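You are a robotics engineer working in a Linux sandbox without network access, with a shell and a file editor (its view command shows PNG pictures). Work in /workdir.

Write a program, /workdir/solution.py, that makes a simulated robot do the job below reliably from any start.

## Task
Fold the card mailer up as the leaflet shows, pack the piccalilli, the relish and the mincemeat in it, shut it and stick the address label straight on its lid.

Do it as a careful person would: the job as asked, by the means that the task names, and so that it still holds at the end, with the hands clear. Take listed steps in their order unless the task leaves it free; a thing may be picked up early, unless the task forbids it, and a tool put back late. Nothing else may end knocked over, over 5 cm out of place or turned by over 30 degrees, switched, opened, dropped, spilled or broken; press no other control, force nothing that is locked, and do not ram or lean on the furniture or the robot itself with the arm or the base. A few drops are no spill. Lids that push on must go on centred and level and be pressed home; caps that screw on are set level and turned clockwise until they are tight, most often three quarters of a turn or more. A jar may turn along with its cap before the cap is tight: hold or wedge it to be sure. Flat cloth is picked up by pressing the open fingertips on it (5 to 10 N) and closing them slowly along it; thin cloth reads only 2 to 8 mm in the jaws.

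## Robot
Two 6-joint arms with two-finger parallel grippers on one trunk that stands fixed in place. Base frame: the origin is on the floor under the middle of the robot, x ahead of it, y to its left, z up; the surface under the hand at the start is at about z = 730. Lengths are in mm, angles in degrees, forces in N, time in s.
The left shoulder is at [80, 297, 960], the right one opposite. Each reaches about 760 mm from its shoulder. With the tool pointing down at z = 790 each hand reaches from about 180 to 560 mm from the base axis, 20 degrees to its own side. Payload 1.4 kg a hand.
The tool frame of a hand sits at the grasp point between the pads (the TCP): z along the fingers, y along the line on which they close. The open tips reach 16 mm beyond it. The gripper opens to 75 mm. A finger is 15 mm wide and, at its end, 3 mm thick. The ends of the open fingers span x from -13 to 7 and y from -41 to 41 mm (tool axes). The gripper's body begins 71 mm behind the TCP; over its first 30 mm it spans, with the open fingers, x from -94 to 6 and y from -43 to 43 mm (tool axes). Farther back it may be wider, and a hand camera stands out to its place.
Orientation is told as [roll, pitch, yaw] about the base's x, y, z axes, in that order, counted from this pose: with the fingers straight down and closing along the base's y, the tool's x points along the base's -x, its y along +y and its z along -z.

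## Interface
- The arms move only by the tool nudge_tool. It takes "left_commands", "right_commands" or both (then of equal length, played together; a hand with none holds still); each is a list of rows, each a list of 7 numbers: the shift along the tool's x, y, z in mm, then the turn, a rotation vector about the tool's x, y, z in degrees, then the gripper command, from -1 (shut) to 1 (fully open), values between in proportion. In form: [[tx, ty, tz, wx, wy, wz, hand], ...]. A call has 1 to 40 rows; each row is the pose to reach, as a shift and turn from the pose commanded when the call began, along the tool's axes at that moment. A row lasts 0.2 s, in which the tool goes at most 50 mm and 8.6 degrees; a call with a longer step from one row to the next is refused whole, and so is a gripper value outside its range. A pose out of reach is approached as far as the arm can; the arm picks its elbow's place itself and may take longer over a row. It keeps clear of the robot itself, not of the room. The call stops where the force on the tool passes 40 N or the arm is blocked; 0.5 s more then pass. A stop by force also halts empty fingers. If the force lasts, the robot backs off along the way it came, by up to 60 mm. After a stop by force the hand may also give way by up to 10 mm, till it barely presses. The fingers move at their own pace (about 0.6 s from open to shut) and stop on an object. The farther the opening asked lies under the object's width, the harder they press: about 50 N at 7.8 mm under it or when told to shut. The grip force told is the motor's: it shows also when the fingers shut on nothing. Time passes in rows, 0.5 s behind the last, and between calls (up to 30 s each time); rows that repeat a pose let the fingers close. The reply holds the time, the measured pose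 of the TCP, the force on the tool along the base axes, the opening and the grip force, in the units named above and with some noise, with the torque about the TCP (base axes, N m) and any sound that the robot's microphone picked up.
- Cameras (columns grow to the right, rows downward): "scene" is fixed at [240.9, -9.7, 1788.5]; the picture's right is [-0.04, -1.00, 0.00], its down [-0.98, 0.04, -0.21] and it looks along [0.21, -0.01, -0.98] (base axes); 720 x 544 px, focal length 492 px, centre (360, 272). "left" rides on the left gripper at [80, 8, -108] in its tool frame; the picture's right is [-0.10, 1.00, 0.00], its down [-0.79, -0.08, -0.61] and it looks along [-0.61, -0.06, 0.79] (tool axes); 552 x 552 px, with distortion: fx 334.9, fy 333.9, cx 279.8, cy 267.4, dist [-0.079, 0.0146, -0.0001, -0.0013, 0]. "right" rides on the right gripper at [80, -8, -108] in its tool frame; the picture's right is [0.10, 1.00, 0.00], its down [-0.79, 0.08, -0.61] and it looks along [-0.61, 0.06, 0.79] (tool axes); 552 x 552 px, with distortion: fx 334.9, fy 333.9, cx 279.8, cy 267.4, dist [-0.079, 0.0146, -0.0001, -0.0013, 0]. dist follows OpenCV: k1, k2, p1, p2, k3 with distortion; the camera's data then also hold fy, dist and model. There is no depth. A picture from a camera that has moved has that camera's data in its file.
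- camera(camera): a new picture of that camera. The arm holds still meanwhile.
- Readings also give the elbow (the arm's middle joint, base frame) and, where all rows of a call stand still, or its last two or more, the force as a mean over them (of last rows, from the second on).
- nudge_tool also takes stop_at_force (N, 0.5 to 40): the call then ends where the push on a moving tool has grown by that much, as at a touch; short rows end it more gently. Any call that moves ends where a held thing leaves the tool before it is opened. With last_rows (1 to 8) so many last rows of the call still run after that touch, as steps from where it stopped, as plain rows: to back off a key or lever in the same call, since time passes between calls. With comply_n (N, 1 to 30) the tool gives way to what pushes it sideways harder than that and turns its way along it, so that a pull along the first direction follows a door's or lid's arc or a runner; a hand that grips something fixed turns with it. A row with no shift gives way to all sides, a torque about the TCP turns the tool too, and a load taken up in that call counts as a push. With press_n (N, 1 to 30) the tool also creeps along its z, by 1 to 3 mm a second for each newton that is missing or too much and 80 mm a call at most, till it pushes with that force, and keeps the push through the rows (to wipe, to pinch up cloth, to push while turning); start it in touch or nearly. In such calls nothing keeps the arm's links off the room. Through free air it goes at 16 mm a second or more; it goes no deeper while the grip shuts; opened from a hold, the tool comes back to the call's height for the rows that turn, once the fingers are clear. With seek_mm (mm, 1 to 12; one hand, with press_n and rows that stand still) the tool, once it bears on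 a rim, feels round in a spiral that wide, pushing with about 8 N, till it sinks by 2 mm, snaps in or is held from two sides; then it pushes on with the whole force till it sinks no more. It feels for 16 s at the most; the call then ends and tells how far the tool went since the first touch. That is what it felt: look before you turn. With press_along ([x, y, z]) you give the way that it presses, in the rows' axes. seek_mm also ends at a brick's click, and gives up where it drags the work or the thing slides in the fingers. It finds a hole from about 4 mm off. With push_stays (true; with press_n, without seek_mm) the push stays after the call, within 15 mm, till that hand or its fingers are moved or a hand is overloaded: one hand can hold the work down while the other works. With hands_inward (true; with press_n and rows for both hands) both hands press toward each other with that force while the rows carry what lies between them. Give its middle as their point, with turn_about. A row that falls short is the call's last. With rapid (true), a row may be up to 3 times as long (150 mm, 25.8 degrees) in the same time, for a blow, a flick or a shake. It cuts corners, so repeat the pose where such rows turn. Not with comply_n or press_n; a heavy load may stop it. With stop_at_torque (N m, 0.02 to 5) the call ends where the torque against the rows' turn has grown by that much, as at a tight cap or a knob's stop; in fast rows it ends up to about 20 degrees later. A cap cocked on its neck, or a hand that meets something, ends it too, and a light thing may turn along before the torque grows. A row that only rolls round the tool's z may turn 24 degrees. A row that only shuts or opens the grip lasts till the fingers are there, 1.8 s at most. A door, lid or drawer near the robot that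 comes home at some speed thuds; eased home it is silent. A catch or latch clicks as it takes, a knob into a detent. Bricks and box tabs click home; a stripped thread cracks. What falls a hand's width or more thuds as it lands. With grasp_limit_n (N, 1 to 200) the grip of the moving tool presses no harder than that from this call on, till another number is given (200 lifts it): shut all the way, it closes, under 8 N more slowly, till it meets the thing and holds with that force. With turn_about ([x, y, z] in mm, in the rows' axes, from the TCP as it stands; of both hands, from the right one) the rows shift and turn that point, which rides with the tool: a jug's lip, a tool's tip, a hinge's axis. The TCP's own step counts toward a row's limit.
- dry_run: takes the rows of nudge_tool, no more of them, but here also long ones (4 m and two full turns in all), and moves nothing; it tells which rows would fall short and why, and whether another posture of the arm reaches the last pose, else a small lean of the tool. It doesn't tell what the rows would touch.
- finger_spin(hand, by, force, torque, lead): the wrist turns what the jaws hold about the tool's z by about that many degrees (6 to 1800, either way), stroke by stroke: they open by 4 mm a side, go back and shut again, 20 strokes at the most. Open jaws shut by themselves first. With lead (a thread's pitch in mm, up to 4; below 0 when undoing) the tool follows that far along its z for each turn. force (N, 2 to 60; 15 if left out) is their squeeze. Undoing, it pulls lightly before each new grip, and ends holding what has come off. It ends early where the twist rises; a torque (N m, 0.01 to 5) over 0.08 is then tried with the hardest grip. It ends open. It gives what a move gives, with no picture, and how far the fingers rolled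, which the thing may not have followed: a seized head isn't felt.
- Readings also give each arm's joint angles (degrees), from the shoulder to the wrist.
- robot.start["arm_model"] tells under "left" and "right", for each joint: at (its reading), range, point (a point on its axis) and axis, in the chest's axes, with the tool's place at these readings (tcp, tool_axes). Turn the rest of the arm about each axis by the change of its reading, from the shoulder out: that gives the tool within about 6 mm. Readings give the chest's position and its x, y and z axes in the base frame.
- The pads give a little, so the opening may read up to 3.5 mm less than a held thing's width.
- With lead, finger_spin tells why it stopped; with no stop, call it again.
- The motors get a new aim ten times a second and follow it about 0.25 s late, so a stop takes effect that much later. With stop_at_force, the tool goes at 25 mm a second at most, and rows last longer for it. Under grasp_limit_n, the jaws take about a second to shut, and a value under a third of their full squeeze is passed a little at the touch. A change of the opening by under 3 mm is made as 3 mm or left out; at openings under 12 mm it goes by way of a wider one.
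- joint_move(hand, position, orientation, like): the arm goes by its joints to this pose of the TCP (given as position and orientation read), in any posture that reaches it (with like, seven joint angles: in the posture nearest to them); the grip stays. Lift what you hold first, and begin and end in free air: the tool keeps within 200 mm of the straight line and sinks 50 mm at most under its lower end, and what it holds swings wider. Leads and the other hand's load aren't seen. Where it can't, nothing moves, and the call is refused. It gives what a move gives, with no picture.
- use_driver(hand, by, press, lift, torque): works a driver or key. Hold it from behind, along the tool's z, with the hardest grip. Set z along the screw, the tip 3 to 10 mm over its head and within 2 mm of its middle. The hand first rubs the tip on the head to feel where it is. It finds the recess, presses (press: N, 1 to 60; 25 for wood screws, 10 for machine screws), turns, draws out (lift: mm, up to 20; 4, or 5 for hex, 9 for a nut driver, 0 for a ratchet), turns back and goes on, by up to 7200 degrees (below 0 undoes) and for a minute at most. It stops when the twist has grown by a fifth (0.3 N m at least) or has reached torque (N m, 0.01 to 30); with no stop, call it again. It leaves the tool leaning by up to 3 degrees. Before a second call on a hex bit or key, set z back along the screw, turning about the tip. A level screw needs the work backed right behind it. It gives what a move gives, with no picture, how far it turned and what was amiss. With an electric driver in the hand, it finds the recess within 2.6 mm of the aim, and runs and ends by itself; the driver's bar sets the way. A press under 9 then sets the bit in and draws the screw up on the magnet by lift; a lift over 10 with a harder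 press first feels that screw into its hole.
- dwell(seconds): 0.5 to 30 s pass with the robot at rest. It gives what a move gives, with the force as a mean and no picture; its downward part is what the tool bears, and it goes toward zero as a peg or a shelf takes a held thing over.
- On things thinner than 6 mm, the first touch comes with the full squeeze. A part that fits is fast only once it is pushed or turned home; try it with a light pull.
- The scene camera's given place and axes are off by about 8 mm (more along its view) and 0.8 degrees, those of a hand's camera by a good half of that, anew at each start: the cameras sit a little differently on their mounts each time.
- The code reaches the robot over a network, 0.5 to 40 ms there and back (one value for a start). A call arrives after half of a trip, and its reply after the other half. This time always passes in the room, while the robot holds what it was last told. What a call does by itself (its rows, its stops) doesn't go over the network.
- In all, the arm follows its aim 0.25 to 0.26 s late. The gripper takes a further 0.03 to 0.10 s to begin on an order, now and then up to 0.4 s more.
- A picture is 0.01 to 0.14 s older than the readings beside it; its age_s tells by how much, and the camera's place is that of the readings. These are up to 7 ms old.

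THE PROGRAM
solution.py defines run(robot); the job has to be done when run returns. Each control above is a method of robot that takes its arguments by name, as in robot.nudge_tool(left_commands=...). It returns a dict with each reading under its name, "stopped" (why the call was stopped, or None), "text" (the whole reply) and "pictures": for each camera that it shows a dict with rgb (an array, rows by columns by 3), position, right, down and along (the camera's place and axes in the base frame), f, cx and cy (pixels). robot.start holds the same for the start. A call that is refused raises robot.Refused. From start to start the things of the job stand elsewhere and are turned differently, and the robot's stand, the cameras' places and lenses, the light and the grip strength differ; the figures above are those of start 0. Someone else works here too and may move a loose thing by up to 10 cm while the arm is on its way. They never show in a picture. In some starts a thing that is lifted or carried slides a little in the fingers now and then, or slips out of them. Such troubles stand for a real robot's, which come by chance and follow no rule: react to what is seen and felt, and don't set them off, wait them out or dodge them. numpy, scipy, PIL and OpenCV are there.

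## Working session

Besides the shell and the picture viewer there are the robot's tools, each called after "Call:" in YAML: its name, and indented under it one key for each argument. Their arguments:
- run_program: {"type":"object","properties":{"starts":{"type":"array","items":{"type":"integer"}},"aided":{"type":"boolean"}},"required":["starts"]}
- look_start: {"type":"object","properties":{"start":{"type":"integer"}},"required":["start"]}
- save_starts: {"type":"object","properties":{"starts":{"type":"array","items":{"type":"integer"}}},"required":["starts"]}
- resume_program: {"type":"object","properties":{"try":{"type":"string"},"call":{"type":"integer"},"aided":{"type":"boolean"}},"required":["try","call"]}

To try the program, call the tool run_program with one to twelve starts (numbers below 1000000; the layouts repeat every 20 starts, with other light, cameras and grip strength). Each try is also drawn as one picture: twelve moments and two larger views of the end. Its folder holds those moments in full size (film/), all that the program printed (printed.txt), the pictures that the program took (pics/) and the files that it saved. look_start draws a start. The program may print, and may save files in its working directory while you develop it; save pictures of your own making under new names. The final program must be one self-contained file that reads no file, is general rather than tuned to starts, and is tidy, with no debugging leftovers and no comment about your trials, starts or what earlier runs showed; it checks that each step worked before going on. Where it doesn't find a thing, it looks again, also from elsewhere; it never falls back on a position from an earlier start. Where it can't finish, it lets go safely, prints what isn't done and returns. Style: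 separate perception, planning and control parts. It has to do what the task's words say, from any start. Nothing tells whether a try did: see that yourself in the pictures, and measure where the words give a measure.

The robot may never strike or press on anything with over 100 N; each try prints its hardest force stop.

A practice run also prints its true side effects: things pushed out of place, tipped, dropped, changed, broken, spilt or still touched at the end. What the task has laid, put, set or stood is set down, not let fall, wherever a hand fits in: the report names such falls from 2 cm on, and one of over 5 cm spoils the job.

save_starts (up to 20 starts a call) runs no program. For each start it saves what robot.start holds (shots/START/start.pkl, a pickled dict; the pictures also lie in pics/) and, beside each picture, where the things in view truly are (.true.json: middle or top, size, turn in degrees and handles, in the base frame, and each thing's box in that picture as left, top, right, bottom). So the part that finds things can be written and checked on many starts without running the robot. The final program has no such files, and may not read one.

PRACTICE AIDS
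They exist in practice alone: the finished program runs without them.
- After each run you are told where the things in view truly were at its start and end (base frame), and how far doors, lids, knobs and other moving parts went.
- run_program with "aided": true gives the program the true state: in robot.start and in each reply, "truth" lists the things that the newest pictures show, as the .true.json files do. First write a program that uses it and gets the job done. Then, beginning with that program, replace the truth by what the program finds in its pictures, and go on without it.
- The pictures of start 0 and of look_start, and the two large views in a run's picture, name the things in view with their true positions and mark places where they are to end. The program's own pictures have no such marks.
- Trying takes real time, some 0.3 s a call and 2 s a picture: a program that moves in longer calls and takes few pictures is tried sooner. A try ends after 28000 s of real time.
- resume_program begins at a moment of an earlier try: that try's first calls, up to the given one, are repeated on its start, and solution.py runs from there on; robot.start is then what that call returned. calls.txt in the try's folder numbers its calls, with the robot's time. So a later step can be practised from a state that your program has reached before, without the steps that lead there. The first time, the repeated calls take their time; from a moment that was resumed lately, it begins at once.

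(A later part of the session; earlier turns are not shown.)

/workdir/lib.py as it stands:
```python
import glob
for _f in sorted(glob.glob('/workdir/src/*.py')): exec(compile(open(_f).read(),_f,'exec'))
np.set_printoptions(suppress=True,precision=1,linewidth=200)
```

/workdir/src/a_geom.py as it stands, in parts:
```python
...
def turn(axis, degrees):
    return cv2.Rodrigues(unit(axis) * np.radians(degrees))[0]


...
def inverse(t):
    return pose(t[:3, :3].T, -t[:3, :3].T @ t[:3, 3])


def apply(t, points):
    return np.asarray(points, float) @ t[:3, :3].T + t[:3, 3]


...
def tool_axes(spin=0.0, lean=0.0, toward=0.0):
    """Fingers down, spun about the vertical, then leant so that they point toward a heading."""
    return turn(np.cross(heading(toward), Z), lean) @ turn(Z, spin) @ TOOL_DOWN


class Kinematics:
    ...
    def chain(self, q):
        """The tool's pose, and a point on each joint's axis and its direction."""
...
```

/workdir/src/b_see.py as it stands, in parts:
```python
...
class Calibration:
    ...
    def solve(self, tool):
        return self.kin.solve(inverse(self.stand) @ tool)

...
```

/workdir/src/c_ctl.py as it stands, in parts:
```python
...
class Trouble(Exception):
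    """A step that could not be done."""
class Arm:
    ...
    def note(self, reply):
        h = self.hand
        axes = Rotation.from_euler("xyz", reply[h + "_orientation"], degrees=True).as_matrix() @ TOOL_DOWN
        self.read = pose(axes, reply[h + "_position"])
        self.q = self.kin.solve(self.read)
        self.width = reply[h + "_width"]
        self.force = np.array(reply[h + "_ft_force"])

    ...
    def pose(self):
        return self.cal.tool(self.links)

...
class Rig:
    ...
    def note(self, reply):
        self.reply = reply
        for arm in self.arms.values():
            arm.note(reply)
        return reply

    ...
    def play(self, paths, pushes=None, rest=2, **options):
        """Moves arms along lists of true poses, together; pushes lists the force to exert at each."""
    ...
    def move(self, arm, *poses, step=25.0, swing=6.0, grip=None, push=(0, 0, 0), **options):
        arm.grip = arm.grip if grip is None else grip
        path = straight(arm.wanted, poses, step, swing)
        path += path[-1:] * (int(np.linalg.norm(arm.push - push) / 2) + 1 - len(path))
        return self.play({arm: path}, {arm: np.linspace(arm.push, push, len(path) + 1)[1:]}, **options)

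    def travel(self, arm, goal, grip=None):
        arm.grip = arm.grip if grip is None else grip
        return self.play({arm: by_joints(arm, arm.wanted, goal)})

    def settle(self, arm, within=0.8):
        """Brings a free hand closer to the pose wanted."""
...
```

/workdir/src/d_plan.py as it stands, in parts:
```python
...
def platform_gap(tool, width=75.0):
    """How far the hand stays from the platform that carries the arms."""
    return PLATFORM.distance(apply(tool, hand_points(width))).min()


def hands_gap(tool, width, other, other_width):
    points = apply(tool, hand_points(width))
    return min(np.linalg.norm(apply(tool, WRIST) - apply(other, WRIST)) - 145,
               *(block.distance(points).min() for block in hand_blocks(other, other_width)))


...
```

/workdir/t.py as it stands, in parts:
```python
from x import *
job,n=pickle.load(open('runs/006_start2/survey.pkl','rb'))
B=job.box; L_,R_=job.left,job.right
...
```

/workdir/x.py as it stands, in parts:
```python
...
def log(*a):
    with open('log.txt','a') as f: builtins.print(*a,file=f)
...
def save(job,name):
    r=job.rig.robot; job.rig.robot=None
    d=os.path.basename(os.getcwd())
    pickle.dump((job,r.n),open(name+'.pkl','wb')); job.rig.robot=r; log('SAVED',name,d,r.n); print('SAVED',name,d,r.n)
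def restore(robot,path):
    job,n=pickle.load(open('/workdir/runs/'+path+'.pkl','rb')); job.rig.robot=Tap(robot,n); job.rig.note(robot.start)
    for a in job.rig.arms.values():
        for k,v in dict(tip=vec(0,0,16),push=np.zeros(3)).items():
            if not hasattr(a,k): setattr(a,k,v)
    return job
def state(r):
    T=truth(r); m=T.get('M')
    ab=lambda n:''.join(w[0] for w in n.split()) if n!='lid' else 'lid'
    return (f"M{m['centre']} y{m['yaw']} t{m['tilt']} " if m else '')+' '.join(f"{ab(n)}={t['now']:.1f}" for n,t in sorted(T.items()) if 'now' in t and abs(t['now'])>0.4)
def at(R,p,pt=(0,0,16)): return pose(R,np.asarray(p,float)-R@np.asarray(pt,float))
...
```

View /workdir/v/leaf.png

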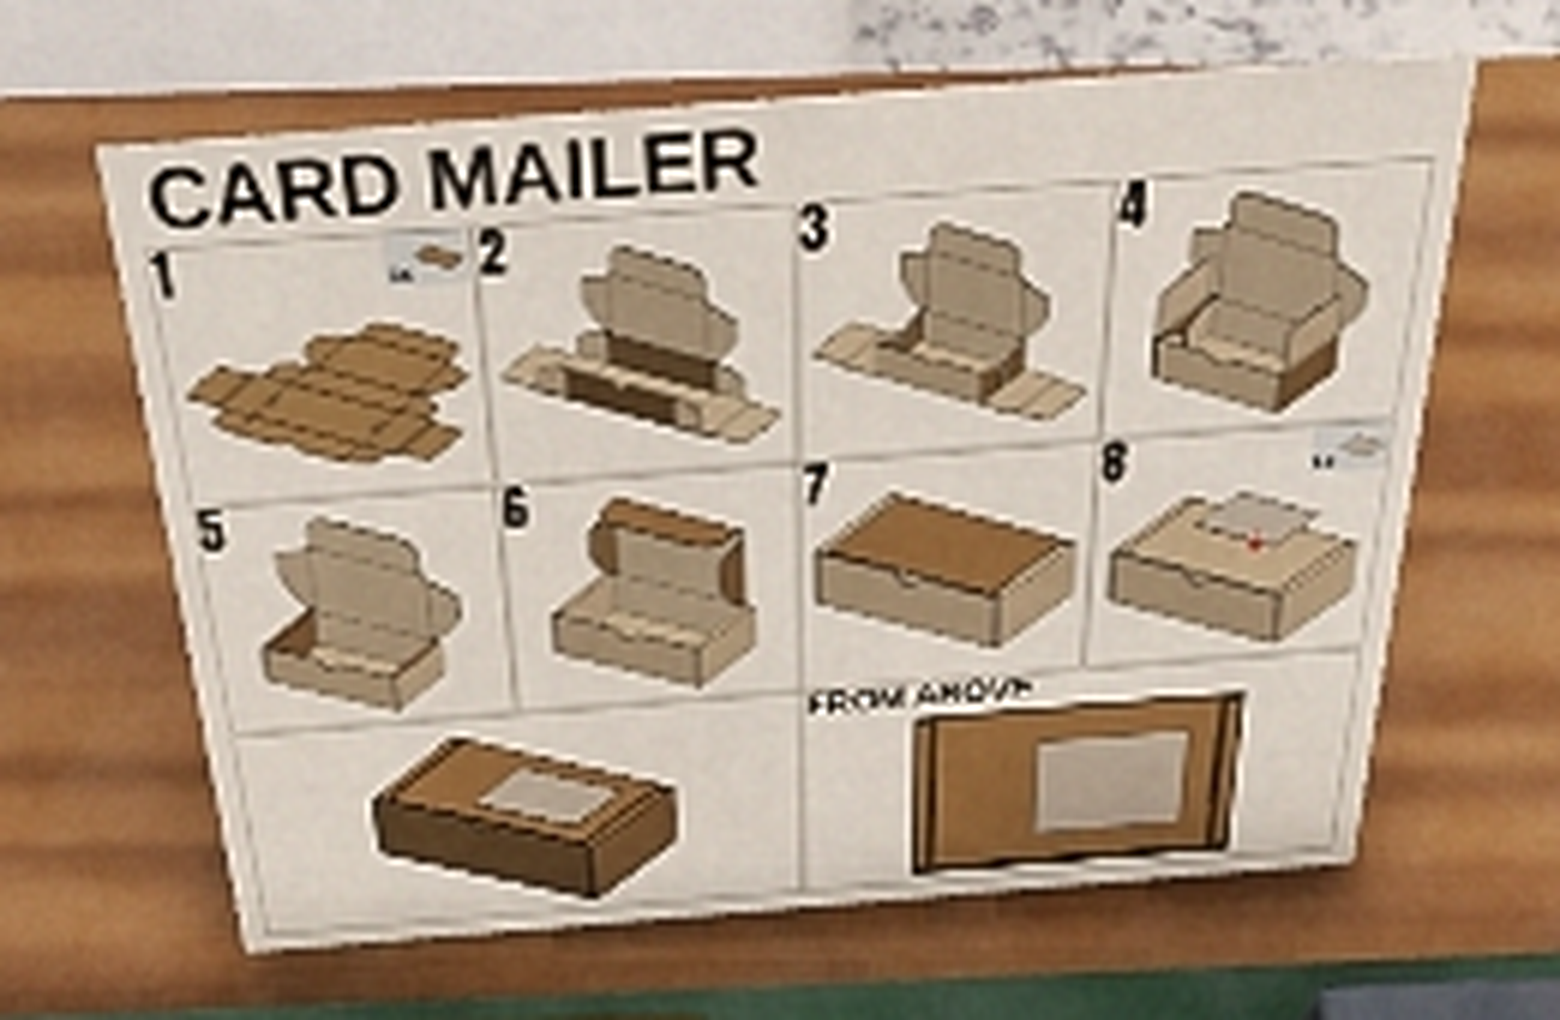

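View /workdir/start0/pics/000_scene.png

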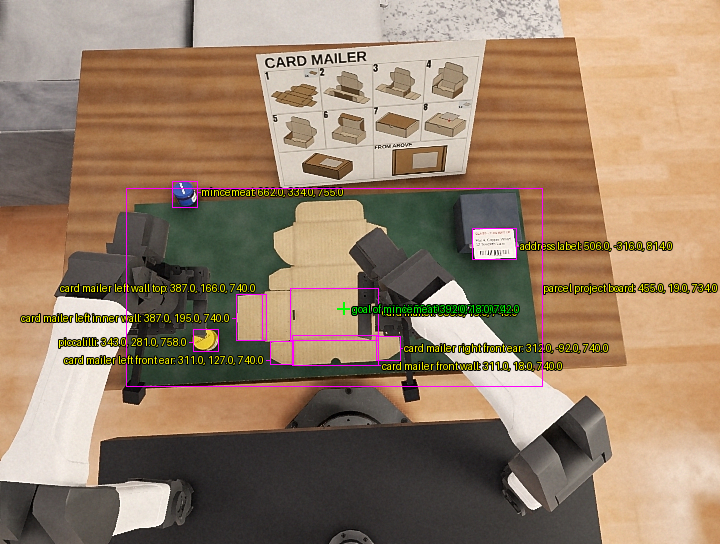

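```bash
cd /workdir; cat solution.py; cat runs/022_start2/log.txt | cut -c1-200 | tail -30; cat dev.py last.sh; sed -n 1,272p src/b_see.py
```

```text
import sys; sys.path.insert(0,'/workdir')
from x import *
def run(robot):
    job=restore(robot,'022_start2/a'); rig=job.rig; a=job.right
    job.box=job.box@pose(None,(2,1,0))
    B=job.box; Bi=inverse(B)
    def rep(s=''): log(s,'in',apply(Bi@a.pose,(0,-a.width/2,16)),'out',apply(Bi@a.pose,(0,a.width/2,16)),'w',a.width,rig.reply['right_grip_force'],'F',a.force,state(rig.reply)[1:])
    def fw(): return truth(rig.reply)['front wall']['now']
    def P(roll,p,w): return at(turn(Y,roll)@tool_axes(90,0,0),apply(B,p),(0,-w/2-1.6,16))
    L=52.5
    rig.move(a,P(30,(-40,-30,25),75),grip=1)
    for k in range(4):
        t0=np.radians(fw()); h=L*np.sin(t0)-1.5-1.5*np.cos(t0); out=L*np.cos(t0)+1.5*np.sin(t0)
        if fw()>60: break
        ins=min(69-out,40); w0=ins+out; p=(-51.5+ins+1.6,-30,0)
        rig.move(a,P(0,np.add(p,(0,0,15)),75),grip=1); a.tip=vec(0,-39,16)
        rig.move(a,P(0,np.add(p,(0,0,5)),75)); rig.move(a,P(0,p,75),step=2); rig.move(a,P(0,p,75),push=(0,0,-24)); rep('down')
        a.tip=vec(0,-w0/2-1.6,16)
        rig.move(a,P(0,p,w0),push=(0,0,-24),grip=-1,grasp_limit_n=10,rest=7); rep('pinch')
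        last=0
        for th in np.arange(fw(),125,1.):
            t=np.radians(th); C=vec(ins+L*np.cos(t)+1.5*np.sin(t),L*np.sin(t)-1.5-1.5*np.cos(t)); w=np.sqrt(max(C@C-h*h,1)); phi=np.degrees(np.arctan2(C[1],C[0])-np.arctan2(h,w))
            if phi>last+7.5:
                last=phi; a.tip=vec(0,-w/2-1.6,16); rig.move(a,P(phi,p,w),push=(0,0,-24),swing=2); rep(f'th {th:.0f} phi {phi:.0f} w {w:.0f}')
                if phi>22: break
        rig.move(a,P(last,p,75),push=(0,0,-5),grip=1); rig.move(a,P(last,np.add(p,(0,0,10)),75)); rep('rest')
    # face pinch
    R0=tool_axes(90,0,0)
    rig.move(a,at(R0,apply(B,(-51.5,-30,25)),(0,0,16)),grip=1); a.tip=vec(0,0,16)
    rig.move(a,at(R0,apply(B,(-51.5,-30,12)),(0,0,16)));rep('astride')
    save(job,'b')
    for top in (0,15,30,45):
        rig.move(a,at(R0,apply(B,(-51.5,-30,12)),(0,0,16)),grip=-1,grasp_limit_n=40,rest=7); rep('face')
        T=about(apply(B,(-51.5,0,-1.5)),B[:3,1],top)@at(R0,apply(B,(-51.5,-30,12)),(0,0,16))
        rig.move(a,T,push=(0,0,-10),swing=3); rep(f'top {top} lag {a.lag}')
        rig.move(a,at(R0,apply(B,(-51.5,-30,12)),(0,0,16)),grip=1,swing=5); rep('rest')
        rig.note(rig.robot.dwell(seconds=10)); rep('10s')
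    save(job,'a')
-2.5 164.5 in [-35.  -30.7   7.7] out [-110.1  -30.9    4.8] w 75.1 0.2 F [ 0.8 -0.6  2.9] [347.0, -30.0, 740.0] y-90.0 t0 
-2.5 169.9 in [-35.  -30.6   1.2] out [-110.1  -30.8   -2.3] w 75.1 0.1 F [ 0.7 -1.1  3.1] [347.0, -30.0, 740.0] y-90.0 t0 
-3 172.4 in [-35.8 -29.5   1.9] out [-110.3  -29.8   -1.8] w 74.5 0.1 F [ 2.4 -0.2 15.2] [347.0, -30.0, 740.0] y-90.0 t0 
-3 174.8 in [-40.9 -29.8   0.6] out [-107.3  -30.2   -1.8] w 66.4 0.1 F [-3.8 -0.2 27.7] [346.0, -30.0, 740.0] y-90.0 t0 
-3 176.7 in [-41.2 -30.8   1.3] out [-104.6  -31.2   -1.5] w 63.5 14.6 F [ 1.7  3.5 27.7] [346.0, -30.0, 740.0] y-90.0 t0 
0 178.1 in [-40.6 -29.7   1.4] out [-104.   -30.2    1.2] w 63.4 13.0 F [-4.6  0.2 27.6] [346.0, -30.0, 740.0] y-90.0 t0 fw=3.1
3 179.4 in [-40.5 -29.7   1.7] out [-103.6  -30.1    4.8] w 63.2 15.2 F [-4.5 -0.7 27.5] [346.0, -30.0, 740.0] y-90.0 t0 fw=6.7
6 180.7 in [-40.7 -29.8   2.5] out [-103.4  -30.1    8.8] w 63.0 13.6 F [-4.3 -1.4 28. ] [346.0, -30.0, 740.0] y-90.0 t0 fw=10.3
10 182.1 in [-41.1 -30.    2.3] out [-102.8  -30.2   13.1] w 62.6 14.2 F [-4.1 -0.4 28. ] [346.0, -30.0, 740.0] y-90.0 t0 fw=15.3
15 183.6 in [-41.6 -30.5   2.8] out [-101.5  -30.6   19.3] w 62.1 13.6 F [-4.2 -1.9 28. ] [346.0, -30.0, 740.0] y-90.0 t0 fw=21.8
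20 185.2 in [-42.1 -30.5   3.4] out [-99.8 -30.5  24.9] w 61.6 15.5 F [-4.4 -2.8 28.1] [346.0, -30.0, 740.0] y-90.0 t0 fw=27.7
25 186.7 in [-45.2 -31.1   3.9] out [-97.8 -30.8  29.7] w 58.5 10.8 F [-4.6 -0.9 25.6] [346.0, -30.0, 740.0] y-90.0 t0 fw=33.3
30 188.2 in [-49.9 -32.    3.8] out [-94.4 -31.6  31.5] w 52.4 4.2 F [-6.1 -2.4 26.3] [349.0, -29.0, 740.0] y-90.0 t0 fw=34.8
30 190.6 in [-48.5 -31.1   2.7] out [-110.7  -30.5   43. ] w 74.2 0.1 F [ 2.8  2.1 13.5] [349.0, -29.0, 740.0] y-90.0 t0 fw=13.1
 196.2 in [-48.6 -31.1   2.6] out [-110.9  -30.5   43.1] w 74.3 0.2 F [ 2.3  0.6 12.9] [349.0, -29.0, 740.0] y-90.0 t0 fw=13.1
SAVED a 022_start2 82
import json,pickle,numpy as np,cv2
from PIL import Image
from scipy.spatial.transform import Rotation as Rot
np.set_printoptions(suppress=True,precision=2,linewidth=200)
def load(p):
    d=json.load(open(p+'.json')); d={k:(np.array(v) if isinstance(v,list) else v) for k,v in d.items()}
    d['rgb']=np.array(Image.open(p+'.png').convert('RGB')); return d
def KD(d): return np.array([[d['f'],0,d['cx']],[0,d.get('fy',d['f']),d['cy']],[0,0,1.]]),np.array(d.get('dist',np.zeros(5)),float)
def sheet(paths,out,cols=3,size=None):
    ims=[Image.open(p).convert('RGB') if isinstance(p,str) else Image.fromarray(p) for p in paths]
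    if size: ims=[i.resize((size,int(size*i.height/i.width)),Image.LANCZOS) for i in ims]
    w=max(i.width for i in ims);h=max(i.height for i in ims)
    W=Image.new('RGB',(w*min(cols,len(ims)),h*((len(ims)+cols-1)//cols)))
    for j,i in enumerate(ims): W.paste(i,((j%cols)*w,(j//cols)*h))
    W.save(out)
cd /workdir; d=$(ls -d runs/* | tail -1); echo $d; cat $d/log.txt


# ======================================================================
# Perception
# ======================================================================

class View:
    """A picture with its lens and the place of its camera."""

    def __init__(self, data):
        self.rgb = np.asarray(data["rgb"])
        self.f = vec(data["f"], data.get("fy", data["f"]))
        self.centre = vec(data["cx"], data["cy"]) - 0.5
        self.dist = np.array(data.get("dist", np.zeros(5)), float)
        axes = np.array([data["right"], data["down"], data["along"]], float).T
        self.given = pose(Rotation.from_matrix(axes).as_matrix(), data["position"])
        self.pose = self.given
        self.image = cv2.GaussianBlur(self.rgb.astype(np.float32), (0, 0), 0.7)

    def project(self, points, camera=None):
        """Pixels of points in the room; those out of sight come far outside the picture."""
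        p = apply(inverse(self.pose if camera is None else camera), points)
        depth = np.maximum(p[..., 2], 1e-3)
        x, y = p[..., 0] / depth, p[..., 1] / depth
        r2 = np.minimum(x * x + y * y, 4.0)
        k1, k2, p1, p2, k3 = self.dist
        gain = 1 + r2 * (k1 + r2 * (k2 + r2 * k3))
        u = x * gain + 2 * p1 * x * y + p2 * (r2 + 2 * x * x)
        v = y * gain + p1 * (r2 + 2 * y * y) + 2 * p2 * x * y
        pixels = np.stack([u, v], -1) * self.f + self.centre
        return np.where((p[..., 2:] > 15) & (r2[..., None] < 4), pixels, -1e4)

    def rays(self, pixels):
        lens = np.array([[self.f[0], 0, self.centre[0]], [0, self.f[1], self.centre[1]], [0, 0, 1]])
        flat = cv2.undistortPoints(np.asarray(pixels, float).reshape(-1, 1, 2), lens, self.dist)[:, 0]
        return np.c_[flat, np.ones(len(flat))] @ self.pose[:3, :3].T

    def on_level(self, pixels, z):
        rays = self.rays(pixels)
        return self.pose[:3, 3] + rays * ((z - self.pose[2, 3]) / rays[:, 2:])

    def inside(self, pixels, margin=2):
        h, w = self.rgb.shape[:2]
        return np.all((pixels >= margin) & (pixels <= vec(w - 1, h - 1) - margin), -1)

    def sample(self, pixels, image=None):
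        p = np.asarray(pixels, np.float32)
        grid = p.reshape(-1, 1, 2) if p.ndim == 2 else p
        out = cv2.remap(self.image if image is None else image, grid[..., 0].copy(), grid[..., 1].copy(),
                        cv2.INTER_LINEAR)
        return out[:, 0] if p.ndim == 2 else out


def is_green(rgb):
    r, g, b = np.moveaxis(rgb + 4.0, -1, 0)
    return (g > 1.12 * r) & (g > 1.0 * b) & (g > 22)


def is_card(rgb):
    r, g, b = np.moveaxis(rgb + 4.0, -1, 0)
    return (r > 1.0 * g) & (r < 1.5 * g) & (g > 1.08 * b) & (g < 2.0 * b) & (r > 100)


def mirrored(half):
    half = np.array(half, float)
    return np.vstack([half, half[::-1] * (1, -1)])


BLANK = mirrored([(-93.7, 0.1), (-95, 5), (-98.8, 8.9), (-104, 10.3), (-104, 88), (-102, 88.1), (-100.5, 109.3),
                  (-86.1, 134.3), (-58.3, 134.3), (-52.9, 130), (-52.7, 143.8), (-48.9, 143.9), (-45.7, 200.7),
                  (-9.5, 200.7), (-9, 203.6), (9, 203.6), (9.5, 200.7), (45.7, 200.7), (48.9, 143.9), (52.7, 143.8),
                  (52.9, 130), (58.3, 134.3), (86.1, 134.3), (100.5, 109.3), (102, 87.4), (108.1, 86.9),
                  (111.4, 93.8), (117.3, 101.2), (126.4, 109.3), (137.3, 116.6), (148.5, 122.9), (181.4, 122.9),
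                  (196.4, 80.5), (202, 80), (202, 74.7), (227.9, 74.7), (235.8, 73.2), (243.1, 68.4),
                  (248.1, 61.2), (249.7, 52.4)])


def along_outline(outline, spacing, shortest=0.0):
    """Points along a closed outline, and its direction at each."""
    points, tangents = [], []
    for a, b in zip(outline, np.roll(outline, -1, 0)):
        length = np.linalg.norm(b - a)
        if length > max(shortest, 1e-6):
            count = max(1, int(length / spacing))
            share = (np.arange(count) + 0.5) / count
            points.append(a + share[:, None] * (b - a))
            tangents.append(np.tile((b - a) / length, (count, 1)))
    return np.vstack(points), np.vstack(tangents)


def lift(points, z=0.0):
    return np.c_[points, np.full(len(points), z)]


def find_blank(view, z, centre, reach, yaws, cell=3.0):
    """The flat blank's pose on the level z, by matching its shape; and the share of it that agrees."""
    half = int((reach + 290) / cell)
    steps = np.arange(-half, half + 1) * cell
    gx, gy = np.meshgrid(centre[0] + steps, centre[1] + steps, indexing="ij")
    colours = view.sample(view.project(np.stack([gx, gy, np.full_like(gx, z)], -1)))
    card, green = is_card(colours).astype(np.float32), is_green(colours).astype(np.float32)
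    size = int(290 / cell)
    best = (-np.inf, None)
    for yaw in yaws:
        shape = np.zeros((2 * size + 1, 2 * size + 1), np.uint8)
        corners = (BLANK @ turn(Z, yaw)[:2, :2].T / cell + size)[:, ::-1]
        cv2.fillPoly(shape, [np.round(corners * 16).astype(np.int32)], 1, shift=4)
        disc = cv2.getStructuringElement(cv2.MORPH_ELLIPSE, (11, 11))
        rim = (cv2.dilate(shape, disc) - shape).astype(np.float32)
        hem = (shape - cv2.erode(shape, disc)).astype(np.float32)
        score = (cv2.matchTemplate(green, rim - shape, cv2.TM_CCORR)
                 + cv2.matchTemplate(card, hem - rim, cv2.TM_CCORR)) / (rim.sum() + hem.sum())
        i, j = np.unravel_index(score.argmax(), score.shape)
        if score[i, j] > best[0]:
            best = (score[i, j], flat_pose(gx[i + size, j + size], gy[i + size, j + size], yaw, z))
    return best[1], best[0]


def card_edges(view, points, tangents, outward, camera, reach):
    """Where card meets the green board near these model points: (indices, pixels, normals)."""
    pixels = view.project(points, camera)
    along = view.project(points + 0.5 * tangents, camera) - pixels
    normals = along[:, ::-1] * (1, -1) / np.maximum(np.linalg.norm(along, axis=1), 1e-9)[:, None]
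    normals *= np.sign(np.sum(normals * (view.project(points + 0.5 * outward, camera) - pixels), 1))[:, None]
    steps = np.arange(-reach - 6, reach + 6.1, 0.5)
    lines = pixels[:, None] + steps[None, :, None] * normals[:, None]
    colours = view.sample(lines)
    red = colours[..., 0]
    drop = red[:, 10:-14] - red[:, 14:-10]
    good = is_card(colours[:, 6:-18]) & is_green(colours[:, 24:]) & view.inside(lines[:, 12:-12], 6)
    merit = np.where(good, drop * (1 - 0.3 * np.abs(steps[12:-12]) / reach), 0)
    merit[:, [0, -1]] = 0
    at = merit.argmax(1)
    rows = np.flatnonzero((merit.max(1) > 12) & (at > 0))
    at = at[rows]
    a, b, c = drop[rows, at - 1], drop[rows, at], drop[rows, at + 1]
    peak = (b >= a) & (b >= c)
    offset = steps[12:-12][at] + 0.25 * (a - c) / np.minimum(a - 2 * b + c, -1e-6)
    rows = rows[peak]
    return rows, pixels[rows] + offset[peak, None] * normals[rows], normals[rows]


def fit_camera_to_blank(view, blank, camera):
    """The camera's pose that lays the blank's outline on the picture, with the edges used."""
    flat, direction = along_outline(BLANK, 4.0, 6.0)
    points = apply(blank, lift(flat))
    tangents = lift(direction) @ blank[:3, :3].T
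    outward = np.cross(Z, tangents)
    for reach in (22, 12, 6, 3):
        rows, pixels, normals = card_edges(view, points, tangents, outward, camera, reach)
        if len(rows) < 40:
            return None

        def misfit(x):
            off = np.sum((view.project(points[rows], camera @ twist(x)) - pixels) * normals, 1)
            return np.r_[off, x[:3] / 60, x[3:] / 12]

        fit = least_squares(misfit, np.zeros(6), loss="soft_l1", f_scale=reach / 8)
        camera = camera @ twist(fit.x)
    return camera, points[rows], pixels, normals, fit.fun[:-6]


def finger_tip(views, mount, guess):
    """The pixel of an open finger's end, from pictures in which card or board lies behind it."""
    view = views[0]
    centre = view.project(guess, mount)
    ahead = unit(centre - view.project(guess - 12 * Z, mount))
    across = ahead[::-1] * (1, -1)
    steps = np.arange(-30, 30.1, 0.25)
    grid = centre + steps[:, None, None] * ahead + steps[None, :, None] * across
    found = []
    for view in views:
        colours = view.sample(grid)
        behind = np.median(colours[-40:].reshape(-1, 3), 0)
        finger = ~(is_card(colours) | is_green(colours))
        if finger[-40:].mean() > 0.03 or not 0.1 < finger[:40].mean() < 0.8:
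            continue
        _, parts = cv2.connectedComponents(cv2.morphologyEx(finger.astype(np.uint8), cv2.MORPH_OPEN, np.ones((9, 9))))
        part = parts == np.bincount(parts[:20].ravel())[1:].argmax() + 1 if parts[:20].any() else None
        if part is None:
            continue
        end = np.flatnonzero(part.any(1))[-1]
        if not 40 < end < len(steps) - 40 or part[end - 20:end].sum(1).max() > 48:
            continue
        middle = int(np.nonzero(part[end - 14:end - 4])[1].mean())
        line = colours[end - 20:end + 24, middle - 2:middle + 3].mean(1)
        inner, outer = line[:6].mean(0), line[-6:].mean(0)
        if np.linalg.norm(inner - outer) < 25:
            continue
        reach = ((line - outer) @ (inner - outer)).sum() / np.sum((inner - outer) ** 2)
        band = colours[end - 14:end - 4, max(middle - 28, 0):middle + 29].mean(0)
        weight = np.linalg.norm(band - outer, axis=1) > 0.5 * np.linalg.norm(inner - outer)
        side = steps[max(middle - 28, 0) + np.flatnonzero(weight)].mean()
        found.append(centre + (steps[end - 20] + 0.25 * reach) * ahead + side * across)
    return np.median(found, 0) if found else None


class Calibration:
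    """Where a hand truly is, given its joints' readings and the side on which their play lies."""

    GIVE = vec(0.065, 0.065, 0.065, 0.52, 0.52, 0.52)
    PRIOR = np.r_[[0] * 12, GIVE, -0.18, -0.06, -0.04, -0.08, -0.1, -0.15, [0] * 6]
    SPREAD = np.r_[[3.5] * 3, [0.4] * 3, [2.0] * 6, 0.5 * GIVE, [0.08] * 6, [6.0] * 3, [0.8] * 3]
    PIVOT = pose(None, (350, 0, 780))
    FINGER_ENDS = (vec(4.5, -38.5, 16.5), vec(4.5, 38.5, 16.5))

    def __init__(self, kin, mount):
        self.kin, self.given_mount = kin, mount
        self.sightings, self.ends = [], None
        self.set(self.PRIOR)

    def set(self, x):
        self.x = x
        self.mount = self.given_mount @ twist(x[:6])
        self.offset, self.sag, self.play = x[6:12], x[12:18], x[18:24]
        self.stand = self.PIVOT @ twist(x[24:]) @ inverse(self.PIVOT)

    def link_angles(self, q, lead, weight=None):
        return q + self.offset + self.sag * (self.kin.weight(q) if weight is None else weight) + self.play * lead

    def motor_angles(self, q, lead):
        return q - self.offset - self.sag * self.kin.weight(q) - self.play * lead

    def tool(self, links):
        return self.stand @ self.kin.forward(links)

    def solve(self, tool):
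        return self.kin.solve(inverse(self.stand) @ tool)

    def add(self, view, q, lead, blank):
        """Takes in a picture of the flat blank; tells whether the blank was found in it."""
        seen, score = find_blank(view, blank[2, 3], blank[:2, 3], 70, np.arange(-10, 10.1, 2.5) + yaw_of(blank))
        fit = fit_camera_to_blank(view, np.eye(4), inverse(seen) @ view.pose) if score > 0.15 else None
        if fit is None or len(fit[1]) < 70 or np.std(fit[4]) > 0.45:
            return False
        camera, points, pixels, normals, misfit = fit
        slopes = np.array([np.sum((view.project(points, camera @ twist(step)) - pixels) * normals, 1) - misfit
                           for step in 0.01 * np.eye(6)]).T / 0.01
        doubt = np.linalg.inv(slopes.T @ slopes * 375 / len(points)) + np.diag([0.09] * 3 + [0.0025] * 3)
        self.sightings.append((q, lead, self.kin.weight(q), inverse(camera), np.linalg.cholesky(np.linalg.inv(doubt)).T))
        return True

    def misfit(self, x, blank):
        self.set(x)
        back = inverse(blank)
        parts = [scale @ untwist(seen @ back @ self.tool(self.link_angles(q, lead, weight)) @ self.mount)
                 for q, lead, weight, seen, scale in self.sightings]
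        if self.ends is not None:
            view, pixels = self.ends
            parts.append((view.project(np.array(self.FINGER_ENDS), self.mount) - pixels).ravel() / 0.25)
        return np.concatenate(parts + [(x - self.PRIOR) / self.SPREAD])


def yaw_of(t):
    return math.degrees(math.atan2(t[1, 0], t[0, 0]))


def calibrate(calibrations, blank):
    """Fits the hands' calibrations to their sightings; returns the blank's pose that goes with them."""
    size = len(Calibration.PRIOR)

    def placed(x):
        return blank @ flat_pose(*x[:3])

    def misfit(x):
        return np.concatenate([x[:3] / (20, 20, 2)] + [c.misfit(x[3 + i * size:3 + (i + 1) * size], placed(x))
                                                       for i, c in enumerate(calibrations)])

    x = least_squares(misfit, np.r_[0, 0, 0, np.concatenate([c.x for c in calibrations])], max_nfev=8).x
    x = least_squares(misfit, x, loss="soft_l1", f_scale=1.5, max_nfev=12).x
    misfit(x)
    return placed(x)
```

```bash
cd /workdir; cat >> x.py <<'E'

def felt(a):
    tool,points,axes=a.kin.chain(a.links)
    J=np.cross(axes,apply(tool,a.tip)-points)/1000
    lag=a.lag; eff=a.STIFFNESS*(lag-a.FRICTION*a.way); s=a.STIFFNESS*a.FRICTION
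    return np.linalg.lstsq(J/s[:,None],eff/s,rcond=None)[0]
def follow(rig,a,path,pushes,gain=1.0,**o):
    ok=rig.play({a:path},{a:np.array(pushes,float)},**o)
    lack=a.cal.solve(a.wanted)-a.links
    a.trim=np.clip(a.trim+gain*lack,-vec(3,3,3,10,10,5),vec(3,3,3,10,10,5))
    return ok
E
cat > solution.py <<'E'
import sys; sys.path.insert(0,'/workdir')
from x import *
import time
def run(robot):
    job=restore(robot,'006_start2/survey'); rig=job.rig; a=job.right; h=job.left
    B=job.box; Bi=inverse(B); t0=time.time()
    def rep(s=''): log(s,f'{time.time()-t0:.0f}s t={rig.reply["time"]}','tip',apply(Bi,a.at).round(1),'err',(a.at-apply(a.wanted,a.tip)).round(1),'felt',felt(a).round(1),'H',apply(Bi,h.at).round(1),state(rig.reply)[1:])
    Rh=tool_axes(0,22,-90); h.tip=vec(0,3,16)
    H=lambda z:at(Rh,apply(B,(15,60,z)),h.tip)
    Ra=turn(Y,-5)@tool_axes(90,12,90); a.tip=vec(7,20,16)
    A=lambda x,z:at(Ra,apply(B,(x,-45,z)),a.tip)
    log('gaps',hands_gap(H(0),0,A(-25,30),40),hands_gap(A(-25,30),40,H(0),0),platform_gap(A(-110,-3),40),platform_gap(H(0),0))
    rig.travel(h,H(50),grip=-1); rig.move(h,H(8)); rig.settle(h); rig.move(h,H(0),step=3); rig.move(h,H(0),push=(0,0,-20))
    rig.travel(a,A(-109,40),grip=40/37.5-1); rig.move(a,A(-109,5)); rig.settle(a); rep('over')
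    rig.move(a,A(-109,-4),step=2,push=(0,0,-1.5)); rep('down')
    rig.move(a,A(-104,-3.5),push=(10,0,-1)); rep('catch')
    L=52.5
    def place(th):
        t=np.radians(th); u=vec(-np.cos(t),np.sin(t)); n=vec(np.sin(t),np.cos(t)); c=vec(-51.5,-1.5)
        if th<90: p=c+L*u-1.5*n-vec(0,np.interp(th,[0,55,90],[0,0,17])); r=L
        else: r=35.5; p=c+r*u-1.5*n
        M=min(th/22,1)*350
        f=M/r*n
        if th<60: f=f-u*max(0,(np.interp(th,[30,60],[10,6])-f[0])/np.cos(t))
        if 55<th<=90: f=f-u*3
        return A(*p),(f[0],0,f[1])
    def sweep(t0,t1,step):
        for th in np.arange(t0,t1,step):
            pp=[place(t) for t in np.linspace(th,min(th+step,t1),5)[1:]]
            follow(rig,a,[p[0] for p in pp],[p[1] for p in pp]); rep(f'th {min(th+step,t1):.0f}')
    sweep(0,30,6); sweep(30,90,12)
    save(job,'b')
    for top in (90,110,130):
        sweep(top-20 if top>90 else 80,top,10)
        follow(rig,a,[a.wanted],[a.push]); rep('again')
        keep=a.trim.copy(); a.trim*=0
        rig.move(a,A(-95,28),step=5); rep('rest')
        rig.note(rig.robot.dwell(seconds=10)); rep('10s')
        rig.move(a,place(90)[0],push=(3,0,0))
    save(job,'a')
E
```

```text
(no output)
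```

Call:
resume_program:
  try: "006_start2"
  call: 62
  aided: true

```text
start 2: the program ran to its end; ended at 259 s after 38 calls; force stops 0; side effects: parcel is still touched; picture: runs/024_start2/film.png
truly, at the start (base frame, mm): card mailer middle [347.0, -30.0, 740.0], turned -90.0 degrees; piccalilli middle [340.0, 287.0, 758.0], turned 177.0 degrees; card mailer inside top [351.0, -30.0, 742.0], turned -90.0 degrees; relish middle [282.0, 208.0, 758.0], turned -91.0 degrees; mincemeat middle [600.0, 274.0, 758.0], turned -96.0 degrees; address label middle [461.0, -365.0, 814.0], turned -90.0 degrees; card mailer left inner wall middle [348.0, 147.0, 740.0], turned to -0.0 degrees (shut 90.0, open 0.0); card mailer right outer wall middle [346.0, -147.0, 740.0], turned to 0.0 degrees (shut 90.0, open 0.0); card mailer right front ear middle [270.0, -139.0, 740.0], turned to -0.0 degrees (shut 90.0, open 0.0); card mailer front wall middle [269.0, -29.0, 740.0], turned to 0.0 degrees (shut 90.0, open 0.0); card mailer right wall top middle [346.0, -177.0, 740.0], turned to -0.0 degrees (shut 90.0, open 0.0); card mailer left wall top middle [348.0, 118.0, 740.0], turned to -0.0 degrees (shut 90.0, open 0.0); card mailer right inner wall middle [346.0, -206.0, 740.0], turned to -0.0 degrees (shut 90.0, open 0.0); card mailer right back ear middle [423.0, -140.0, 740.0], turned to 0.0 degrees (shut 90.0, open 0.0); card mailer left outer wall middle [347.0, 88.0, 740.0], turned to 0.0 degrees (shut 90.0, open 0.0); card mailer back wall middle [425.0, -30.0, 740.0], turned to -0.0 degrees (shut 90.0, open 0.0)
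truly, at the end (base frame, mm): card mailer middle [350.0, -30.0, 740.0], turned -89.0 degrees; piccalilli middle [340.0, 287.0, 758.0], turned 177.0 degrees; card mailer inside top [354.0, -30.0, 742.0], turned -89.0 degrees; relish middle [282.0, 208.0, 758.0], turned -91.0 degrees; mincemeat middle [600.0, 274.0, 758.0], turned -96.0 degrees; address label middle [461.0, -365.0, 814.0], turned -90.0 degrees; card mailer left outer wall middle [347.0, 87.0, 741.0], turned to 0.0 degrees (shut 90.0, open 0.0); card mailer left back ear middle [424.0, 81.0, 740.0], turned to 0.0 degrees (shut 90.0, open 0.0); card mailer left wall top middle [347.0, 117.0, 741.0], turned to -0.0 degrees (shut 90.0, open 0.0); parcel project board middle [414.0, -30.0, 734.0], turned -90.0 degrees; card mailer back wall middle [428.0, -29.0, 740.0], turned to 0.0 degrees (shut 90.0, open 0.0); card mailer front wall middle [272.0, -32.0, 740.0], turned to 0.0 degrees (shut 90.0, open 0.0); card mailer left front ear middle [271.0, 78.0, 740.0], turned to 0.0 degrees (shut 90.0, open 0.0); card mailer right outer wall middle [352.0, -148.0, 741.0], turned to 0.0 degrees (shut 90.0, open 0.0); card mailer left inner wall middle [346.0, 146.0, 741.0], turned to -0.0 degrees (shut 90.0, open 0.0); card mailer right front ear middle [275.0, -142.0, 740.0], turned to -0.0 degrees (shut 90.0, open 0.0)
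truly, parts that move: card mailer left inner wall turns from 90 (shut) to 0 (open) degrees: -0 at the start, -0 to -0 on the way, -0 at the end; card mailer right outer wall turns from 90 (shut) to 0 (open) degrees: 0 at the start, 0 to 0 on the way, 0 at the end; card mailer right front ear turns from 90 (shut) to 0 (open) degrees: -0 at the start, -0 to -0 on the way, -0 at the end; card mailer front wall turns from 90 (shut) to 0 (open) degrees: 0 at the start, 0 to 3 on the way, 0 at the end; card mailer right wall top turns from 90 (shut) to 0 (open) degrees: -0 at the start, -0 to -0 on the way, -0 at the end; card mailer left wall top turns from 90 (shut) to 0 (open) degrees: -0 at the start, -0 to -0 on the way, -0 at the end; card mailer right inner wall turns from 90 (shut) to 0 (open) degrees: -0 at the start, -0 to -0 on the way, -0 at the end; card mailer right back ear turns from 90 (shut) to 0 (open) degrees: 0 at the start, 0 to 0 on the way, 0 at the end
SAVED b 024_start2 83
SAVED a 024_start2 100
```

```bash
cd /workdir; sh last.sh | cut -c1-190
```

```text
runs/024_start2
gaps 27.4668769956265 28.813170008524253 34.550065512251365 102.93873157743593
over 32s t=178.1 tip [-109.   -44.4    5. ] err [0.  0.6 0. ] felt [-0.  -0.1 -1.1] H [14.4 59.6  1.1] [347.0, -30.0, 740.0] y-90.0 t0 
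down 36s t=180.1 tip [-110.9  -49.8   -2.5] err [-1.9 -4.8  1.5] felt [ 0.2  0.4 -4. ] H [14.4 59.6  1.1] [347.0, -30.0, 740.0] y-90.0 t0 
catch 41s t=182.2 tip [-105.5  -51.9   -3.7] err [-1.6 -6.9 -0.2] felt [10.1  0.9 -2.2] H [14.7 59.6  1. ] [347.0, -30.0, 740.0] y-90.0 t0 
th 6 47s t=184.1 tip [-103.1  -54.1   -1.3] err [ 0.7 -9.1 -3.8] felt [9.6 1.  2.5] H [15.  59.8  0.8] [349.0, -30.0, 740.0] y-89.0 t0 fw=3.0
th 12 51s t=185.8 tip [-32.7  -4.8  40.9] err [70.6 39.9 33. ] felt [ 1.9  0.4 -2. ] H [15.  59.5  0.9] [350.0, -30.0, 740.0] y-89.0 t0 
th 18 54s t=187.8 tip [-82.4 -35.8  23.7] err [19.6  9.1 10.4] felt [-0.1  0.5 -6.4] H [15.  59.5  0.9] [350.0, -30.0, 740.0] y-89.0 t0 
th 24 57s t=189.5 tip [-97.2 -41.5  20.6] err [2.9 3.5 2.1] felt [-0.6  0.3 -6.5] H [15.  59.5  0.9] [350.0, -30.0, 740.0] y-89.0 t0 
th 30 60s t=191.3 tip [-100.5  -44.4   21.3] err [-2.8  0.6 -2.2] felt [-0.3  0.1 -4.6] H [15.1 59.5  0.9] [350.0, -30.0, 740.0] y-89.0 t0 
th 42 63s t=193.0 tip [-106.1  -48.    25.5] err [-14.6  -2.9  -7.1] felt [-0.3 -0.1 -1.8] H [15.1 59.5  0.9] [350.0, -30.0, 740.0] y-89.0 t0 
th 54 66s t=194.8 tip [-96.4 -49.1  34.8] err [-12.8  -4.   -5.3] felt [-0.  -0.2  1.1] H [15.1 59.5  0.9] [350.0, -30.0, 740.0] y-89.0 t0 
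th 66 70s t=196.5 tip [-79.4 -47.9  40.4] err [-5.2 -2.9 -0.1] felt [ 1.   0.  -1.2] H [15.1 59.5  0.9] [350.0, -30.0, 740.0] y-89.0 t0 
th 78 73s t=198.2 tip [-67.9 -46.4  35.8] err [-4.  -1.4 -2.5] felt [ 1.2  0.  -1.5] H [15.1 59.4  0.9] [350.0, -30.0, 740.0] y-89.0 t0 
th 90 76s t=200.0 tip [-27.7 -34.2  38.8] err [25.4 10.7  4.8] felt [ 1.2 -0.3 -1.8] H [15.2 59.4  0.9] [350.0, -30.0, 740.0] y-89.0 t0 
SAVED b 024_start2 83
th 90 80s t=201.9 tip [-50.8 -43.   32.5] err [ 2.2  2.  -1.5] felt [ 0.9 -0.4 -1. ] H [15.2 59.4  1. ] [350.0, -30.0, 740.0] y-89.0 t0 
again 82s t=203.1 tip [-50.2 -42.9  32.7] err [ 2.8  2.1 -1.3] felt [ 0.8 -0.3  0. ] H [15.2 59.4  1. ] [350.0, -30.0, 740.0] y-89.0 t0 
rest 88s t=206.0 tip [-88.5 -43.7  25.6] err [ 6.5  1.3 -2.4] felt [-1.7 -0.3  2.9] H [15.2 59.4  1. ] [350.0, -30.0, 740.0] y-89.0 t0 
10s 107s t=216.6 tip [-89.9 -44.7  25.5] err [ 5.1  0.3 -2.5] felt [-1.3 -0.2  2.6] H [15.2 59.3  1. ] [350.0, -30.0, 740.0] y-89.0 t0 
th 100 114s t=219.9 tip [ 19.3 -25.6  54.7] err [66.2 19.1 21. ] felt [ 1.7 -0.1 -1. ] H [15.2 59.3  1.1] [350.0, -30.0, 740.0] y-89.0 t0 
th 110 118s t=221.8 tip [-28.6 -45.3  32.8] err [12.1 -0.3  0.4] felt [-0.2  0.4 -2. ] H [15.2 59.3  1.1] [350.0, -30.0, 740.0] y-89.0 t0 
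again 120s t=222.9 tip [-31.9 -41.3  33. ] err [8.9 3.6 0.6] felt [-0.5  0.6 -1.9] H [15.2 59.3  1.1] [350.0, -30.0, 740.0] y-89.0 t0 
rest 126s t=226.3 tip [-87.9 -43.4  26.8] err [ 7.1  1.6 -1.2] felt [-1.3 -0.   1.8] H [15.3 59.2  1.1] [350.0, -30.0, 740.0] y-89.0 t0 
10s 146s t=236.8 tip [-88.1 -43.4  26.7] err [ 7.   1.6 -1.3] felt [-1.3 -0.   1.8] H [15.3 59.2  1.1] [350.0, -30.0, 740.0] y-89.0 t0 
th 120 152s t=240.1 tip [ 19.6 -31.3  41.4] err [54.8 13.5 11.4] felt [ 1.4 -0.2 -1.6] H [15.3 59.3  1.1] [350.0, -30.0, 740.0] y-89.0 t0 
th 130 156s t=242.1 tip [-18.3 -43.4  25.1] err [11.6  1.6 -1.6] felt [-1.3 -0.5 -0.1] H [15.3 59.1  1.1] [350.0, -30.0, 740.0] y-89.0 t0 
again 158s t=243.2 tip [-22.6 -42.9  24.8] err [ 7.2  2.1 -1.8] felt [-1.6 -0.4  1.1] H [15.3 59.1  1.1] [350.0, -30.0, 740.0] y-89.0 t0 
rest 166s t=247.2 tip [-89.  -44.1  25.6] err [ 6.   0.9 -2.4] felt [-1.6 -0.3  2.7] H [15.3 59.1  1.1] [350.0, -30.0, 740.0] y-89.0 t0 
10s 184s t=257.7 tip [-89.1 -44.1  25.7] err [ 5.9  0.9 -2.3] felt [-1.5 -0.2  2.7] H [15.3 59.1  1.1] [350.0, -30.0, 740.0] y-89.0 t0 
SAVED a 024_start2 100
```

```bash
cd /workdir; for d in runs/*; do echo $d $(stat -c '%w' $d | cut -c12-19) $(stat -c '%y' $d/film.png 2>/dev/null | cut -c12-19) $(tail -1 $d/calls.txt | cut -c1-40); done | head -12; nproc; ps aux --sort=-%cpu | head -4 | cut -c1-150
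```

```text
runs/002_start6 21:06:39
runs/003_start6 21:08:37 00:00:00 20 16.3 s dry_run
runs/004_start18 21:13:26 00:00:00 90 157.2 s camera
runs/004_start2 21:13:26 00:00:00 90 154.8 s camera
runs/005_start18 21:19:59 00:00:00 121 214.5 s dwell
runs/005_start2 21:19:59 00:00:00 121 214.3 s dwell
runs/006_start2 21:32:02 00:00:00 62 156.6 s nudge_tool
runs/007_start2 21:37:42 00:00:00 117 241.9 s nudge_tool
runs/008_start2 21:44:01 00:00:00 82 187.2 s camera
runs/009_start2 21:51:42 00:00:00 78 189.1 s camera
runs/010_start2 21:53:57 00:00:00 63 156.6 s camera
runs/011_start2 21:54:35 00:00:00 85 200.5 s dwell
2
USER       PID %CPU %MEM    VSZ   RSS TTY      STAT START   TIME COMMAND
root      1058  0.2  0.0      0     0 ?        I    21:01   0:17 [kdamond.0]
root         1  0.1  0.3  64936 13184 ?        S<Ll 11:07   1:18 /process_api --firecracker-init --addr 0.0.0.0:2024 --max-ws-buffer-size 32768 --bloc
```

```bash
cd /workdir; cat > solution.py <<'E'
import sys; sys.path.insert(0,'/workdir')
from x import *
def run(robot):
    job=restore(robot,'022_start2/a'); rig=job.rig; a=job.right; h=job.left
    job.box=job.box@pose(None,(2,1,0))
    B=job.box; Bi=inverse(B)
    def rep(s=''): log(s,f't={rig.reply["time"]}','tip',apply(Bi,a.at).round(1),'err',(a.at-apply(a.wanted,a.tip)).round(1),'felt',felt(a).round(1),state(rig.reply)[1:])
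    Rh=tool_axes(0,22,-90); h.tip=vec(0,3,16)
    H=lambda z:at(Rh,apply(B,(15,60,z)),h.tip)
    Ra=turn(Y,-5)@tool_axes(90,12,90)
    rig.move(a,pose(None,(0,0,25))@a.wanted); a.tip=vec(0,20,16)
    A=lambda x,z:at(Ra,apply(B,(x,-45,z)),a.tip)
    rig.move(a,A(-111,40),grip=40/37.5-1)
    rig.travel(h,H(40),grip=-1); rig.move(h,H(0),step=8); rig.move(h,H(0),push=(0,0,-22))
    rig.move(a,A(-111,1),step=10); rep('down')
    rig.move(a,A(-103,1),push=(3,0,0)); rep('catch')
    L=52.5
    def place(th):
        t=np.radians(th); u=vec(-np.cos(t),np.sin(t)); n=vec(np.sin(t),np.cos(t)); c=vec(-51.5,-1.5)
        if th<90: p=c+L*u-1.5*n-vec(0,np.interp(th,[0,55,90],[8,8,17])); r=L
        else: r=35.5; p=c+r*u-1.5*n
        M=min((th-13)/22,1)*350
        f=M/r*n
        if th<60: f=f-u*max(0,(np.interp(th,[13,30,60],[4,10,6])-f[0])/np.cos(t))
        if 55<th<=90: f=f-u*3
        return A(*p),(f[0],0,f[1])
    def sweep(t0,t1,step):
        for th in np.arange(t0,t1,step):
            pp=[place(t) for t in np.linspace(th,min(th+step,t1),4)[1:]]
            follow(rig,a,[p[0] for p in pp],[p[1] for p in pp],rest=1); rep(f'th {min(th+step,t1):.0f}')
            if (a.at-apply(a.wanted,a.tip))[0]>25: raise Trouble('slip')
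    try:
        sweep(13,40,9); sweep(40,90,12.5)
        save(job,'b')
        for top in (90,110,130):
            if top>90: sweep(90,top,(top-90)/2)
            follow(rig,a,[a.wanted],[a.push]); rep('again')
            keep=a.trim.copy(); a.trim*=0
            rig.move(a,A(-90,28),step=8); rep('rest')
            if top==110: rig.note(rig.robot.dwell(seconds=5)); rep('5s')
            if top<130: rig.move(a,place(90)[0],push=(5,0,0)); a.trim=keep
    except Trouble as e: log(e)
    save(job,'a')
E
```

```text
(no output)
```

Call:
resume_program:
  try: "022_start2"
  call: 82
  aided: true

```text
start 2: the program ran to its end; ended at 249 s after 27 calls; force stops 0; side effects: parcel is still touched; picture: runs/025_start2/film.png
truly, at the start (base frame, mm): card mailer middle [347.0, -30.0, 740.0], turned -90.0 degrees; piccalilli middle [340.0, 287.0, 758.0], turned 177.0 degrees; card mailer inside top [351.0, -30.0, 742.0], turned -90.0 degrees; relish middle [282.0, 208.0, 758.0], turned -91.0 degrees; mincemeat middle [600.0, 274.0, 758.0], turned -96.0 degrees; address label middle [461.0, -365.0, 814.0], turned -90.0 degrees; card mailer left inner wall middle [348.0, 147.0, 740.0], turned to -0.0 degrees (shut 90.0, open 0.0); card mailer right outer wall middle [346.0, -147.0, 740.0], turned to 0.0 degrees (shut 90.0, open 0.0); card mailer right front ear middle [270.0, -139.0, 740.0], turned to -0.0 degrees (shut 90.0, open 0.0); card mailer front wall middle [269.0, -29.0, 740.0], turned to 0.0 degrees (shut 90.0, open 0.0); card mailer right wall top middle [346.0, -177.0, 740.0], turned to -0.0 degrees (shut 90.0, open 0.0); card mailer left wall top middle [348.0, 118.0, 740.0], turned to -0.0 degrees (shut 90.0, open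 0.0); card mailer right inner wall middle [346.0, -206.0, 740.0], turned to -0.0 degrees (shut 90.0, open 0.0); card mailer right back ear middle [423.0, -140.0, 740.0], turned to 0.0 degrees (shut 90.0, open 0.0); card mailer left outer wall middle [347.0, 88.0, 740.0], turned to 0.0 degrees (shut 90.0, open 0.0); card mailer back wall middle [425.0, -30.0, 740.0], turned to -0.0 degrees (shut 90.0, open 0.0)
truly, at the end (base frame, mm): card mailer middle [351.0, -29.0, 740.0], turned -90.0 degrees; piccalilli middle [341.0, 287.0, 758.0], turned 177.0 degrees; card mailer inside top [355.0, -29.0, 742.0], turned -90.0 degrees; mincemeat middle [600.0, 274.0, 758.0], turned -96.0 degrees; address label middle [461.0, -365.0, 814.0], turned -90.0 degrees; card mailer front wall middle [292.0, -30.0, 766.0], turned to 73.7 degrees (shut 90.0, open 0.0); card mailer left outer wall middle [350.0, 88.0, 741.0], turned to 0.0 degrees (shut 90.0, open 0.0); card mailer right front ear middle [292.0, -139.0, 764.0], turned to -1.3 degrees (shut 90.0, open 0.0); card mailer left back ear middle [427.0, 81.0, 741.0], turned to 0.0 degrees (shut 90.0, open 0.0); parcel project board middle [414.0, -30.0, 734.0], turned -90.0 degrees; card mailer left front ear middle [291.0, 80.0, 764.0], turned to -1.3 degrees (shut 90.0, open 0.0); card mailer left wall top middle [350.0, 118.0, 741.0], turned to -0.0 degrees (shut 90.0, open 0.0); card mailer back wall middle [429.0, -29.0, 740.0], turned to 0.0 degrees (shut 90.0, open 0.0); card mailer right outer wall middle [351.0, -147.0, 741.0], turned to 0.1 degrees (shut 90.0, open 0.0); card mailer left inner wall middle [350.0, 147.0, 741.0], turned to -0.0 degrees (shut 90.0, open 0.0); card mailer right wall top middle [351.0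, -177.0, 741.0], turned to -0.0 degrees (shut 90.0, open 0.0)
truly, parts that move: card mailer left inner wall turns from 90 (shut) to 0 (open) degrees: -0 at the start, -0 to -0 on the way, -0 at the end; card mailer right outer wall turns from 90 (shut) to 0 (open) degrees: 0 at the start, 0 to 0.4 on the way, 0.1 at the end; card mailer right front ear turns from 90 (shut) to 0 (open) degrees: -0 at the start, -1.3 to 0.1 on the way, -1.3 at the end; card mailer front wall turns from 90 (shut) to 0 (open) degrees: 0 at the start, 0 to 132.8 on the way, 73.7 at the end; card mailer right wall top turns from 90 (shut) to 0 (open) degrees: -0 at the start, -0 to -0 on the way, -0 at the end; card mailer left wall top turns from 90 (shut) to 0 (open) degrees: -0 at the start, -0 to -0 on the way, -0 at the end; card mailer right inner wall turns from 90 (shut) to 0 (open) degrees: -0 at the start, -0 to -0 on the way, -0 at the end; card mailer right back ear turns from 90 (shut) to 0 (open) degrees: 0 at the start, 0 to 0.1 on the way, 0.1 at the end
SAVED b 025_start2 96
SAVED a 025_start2 109
```

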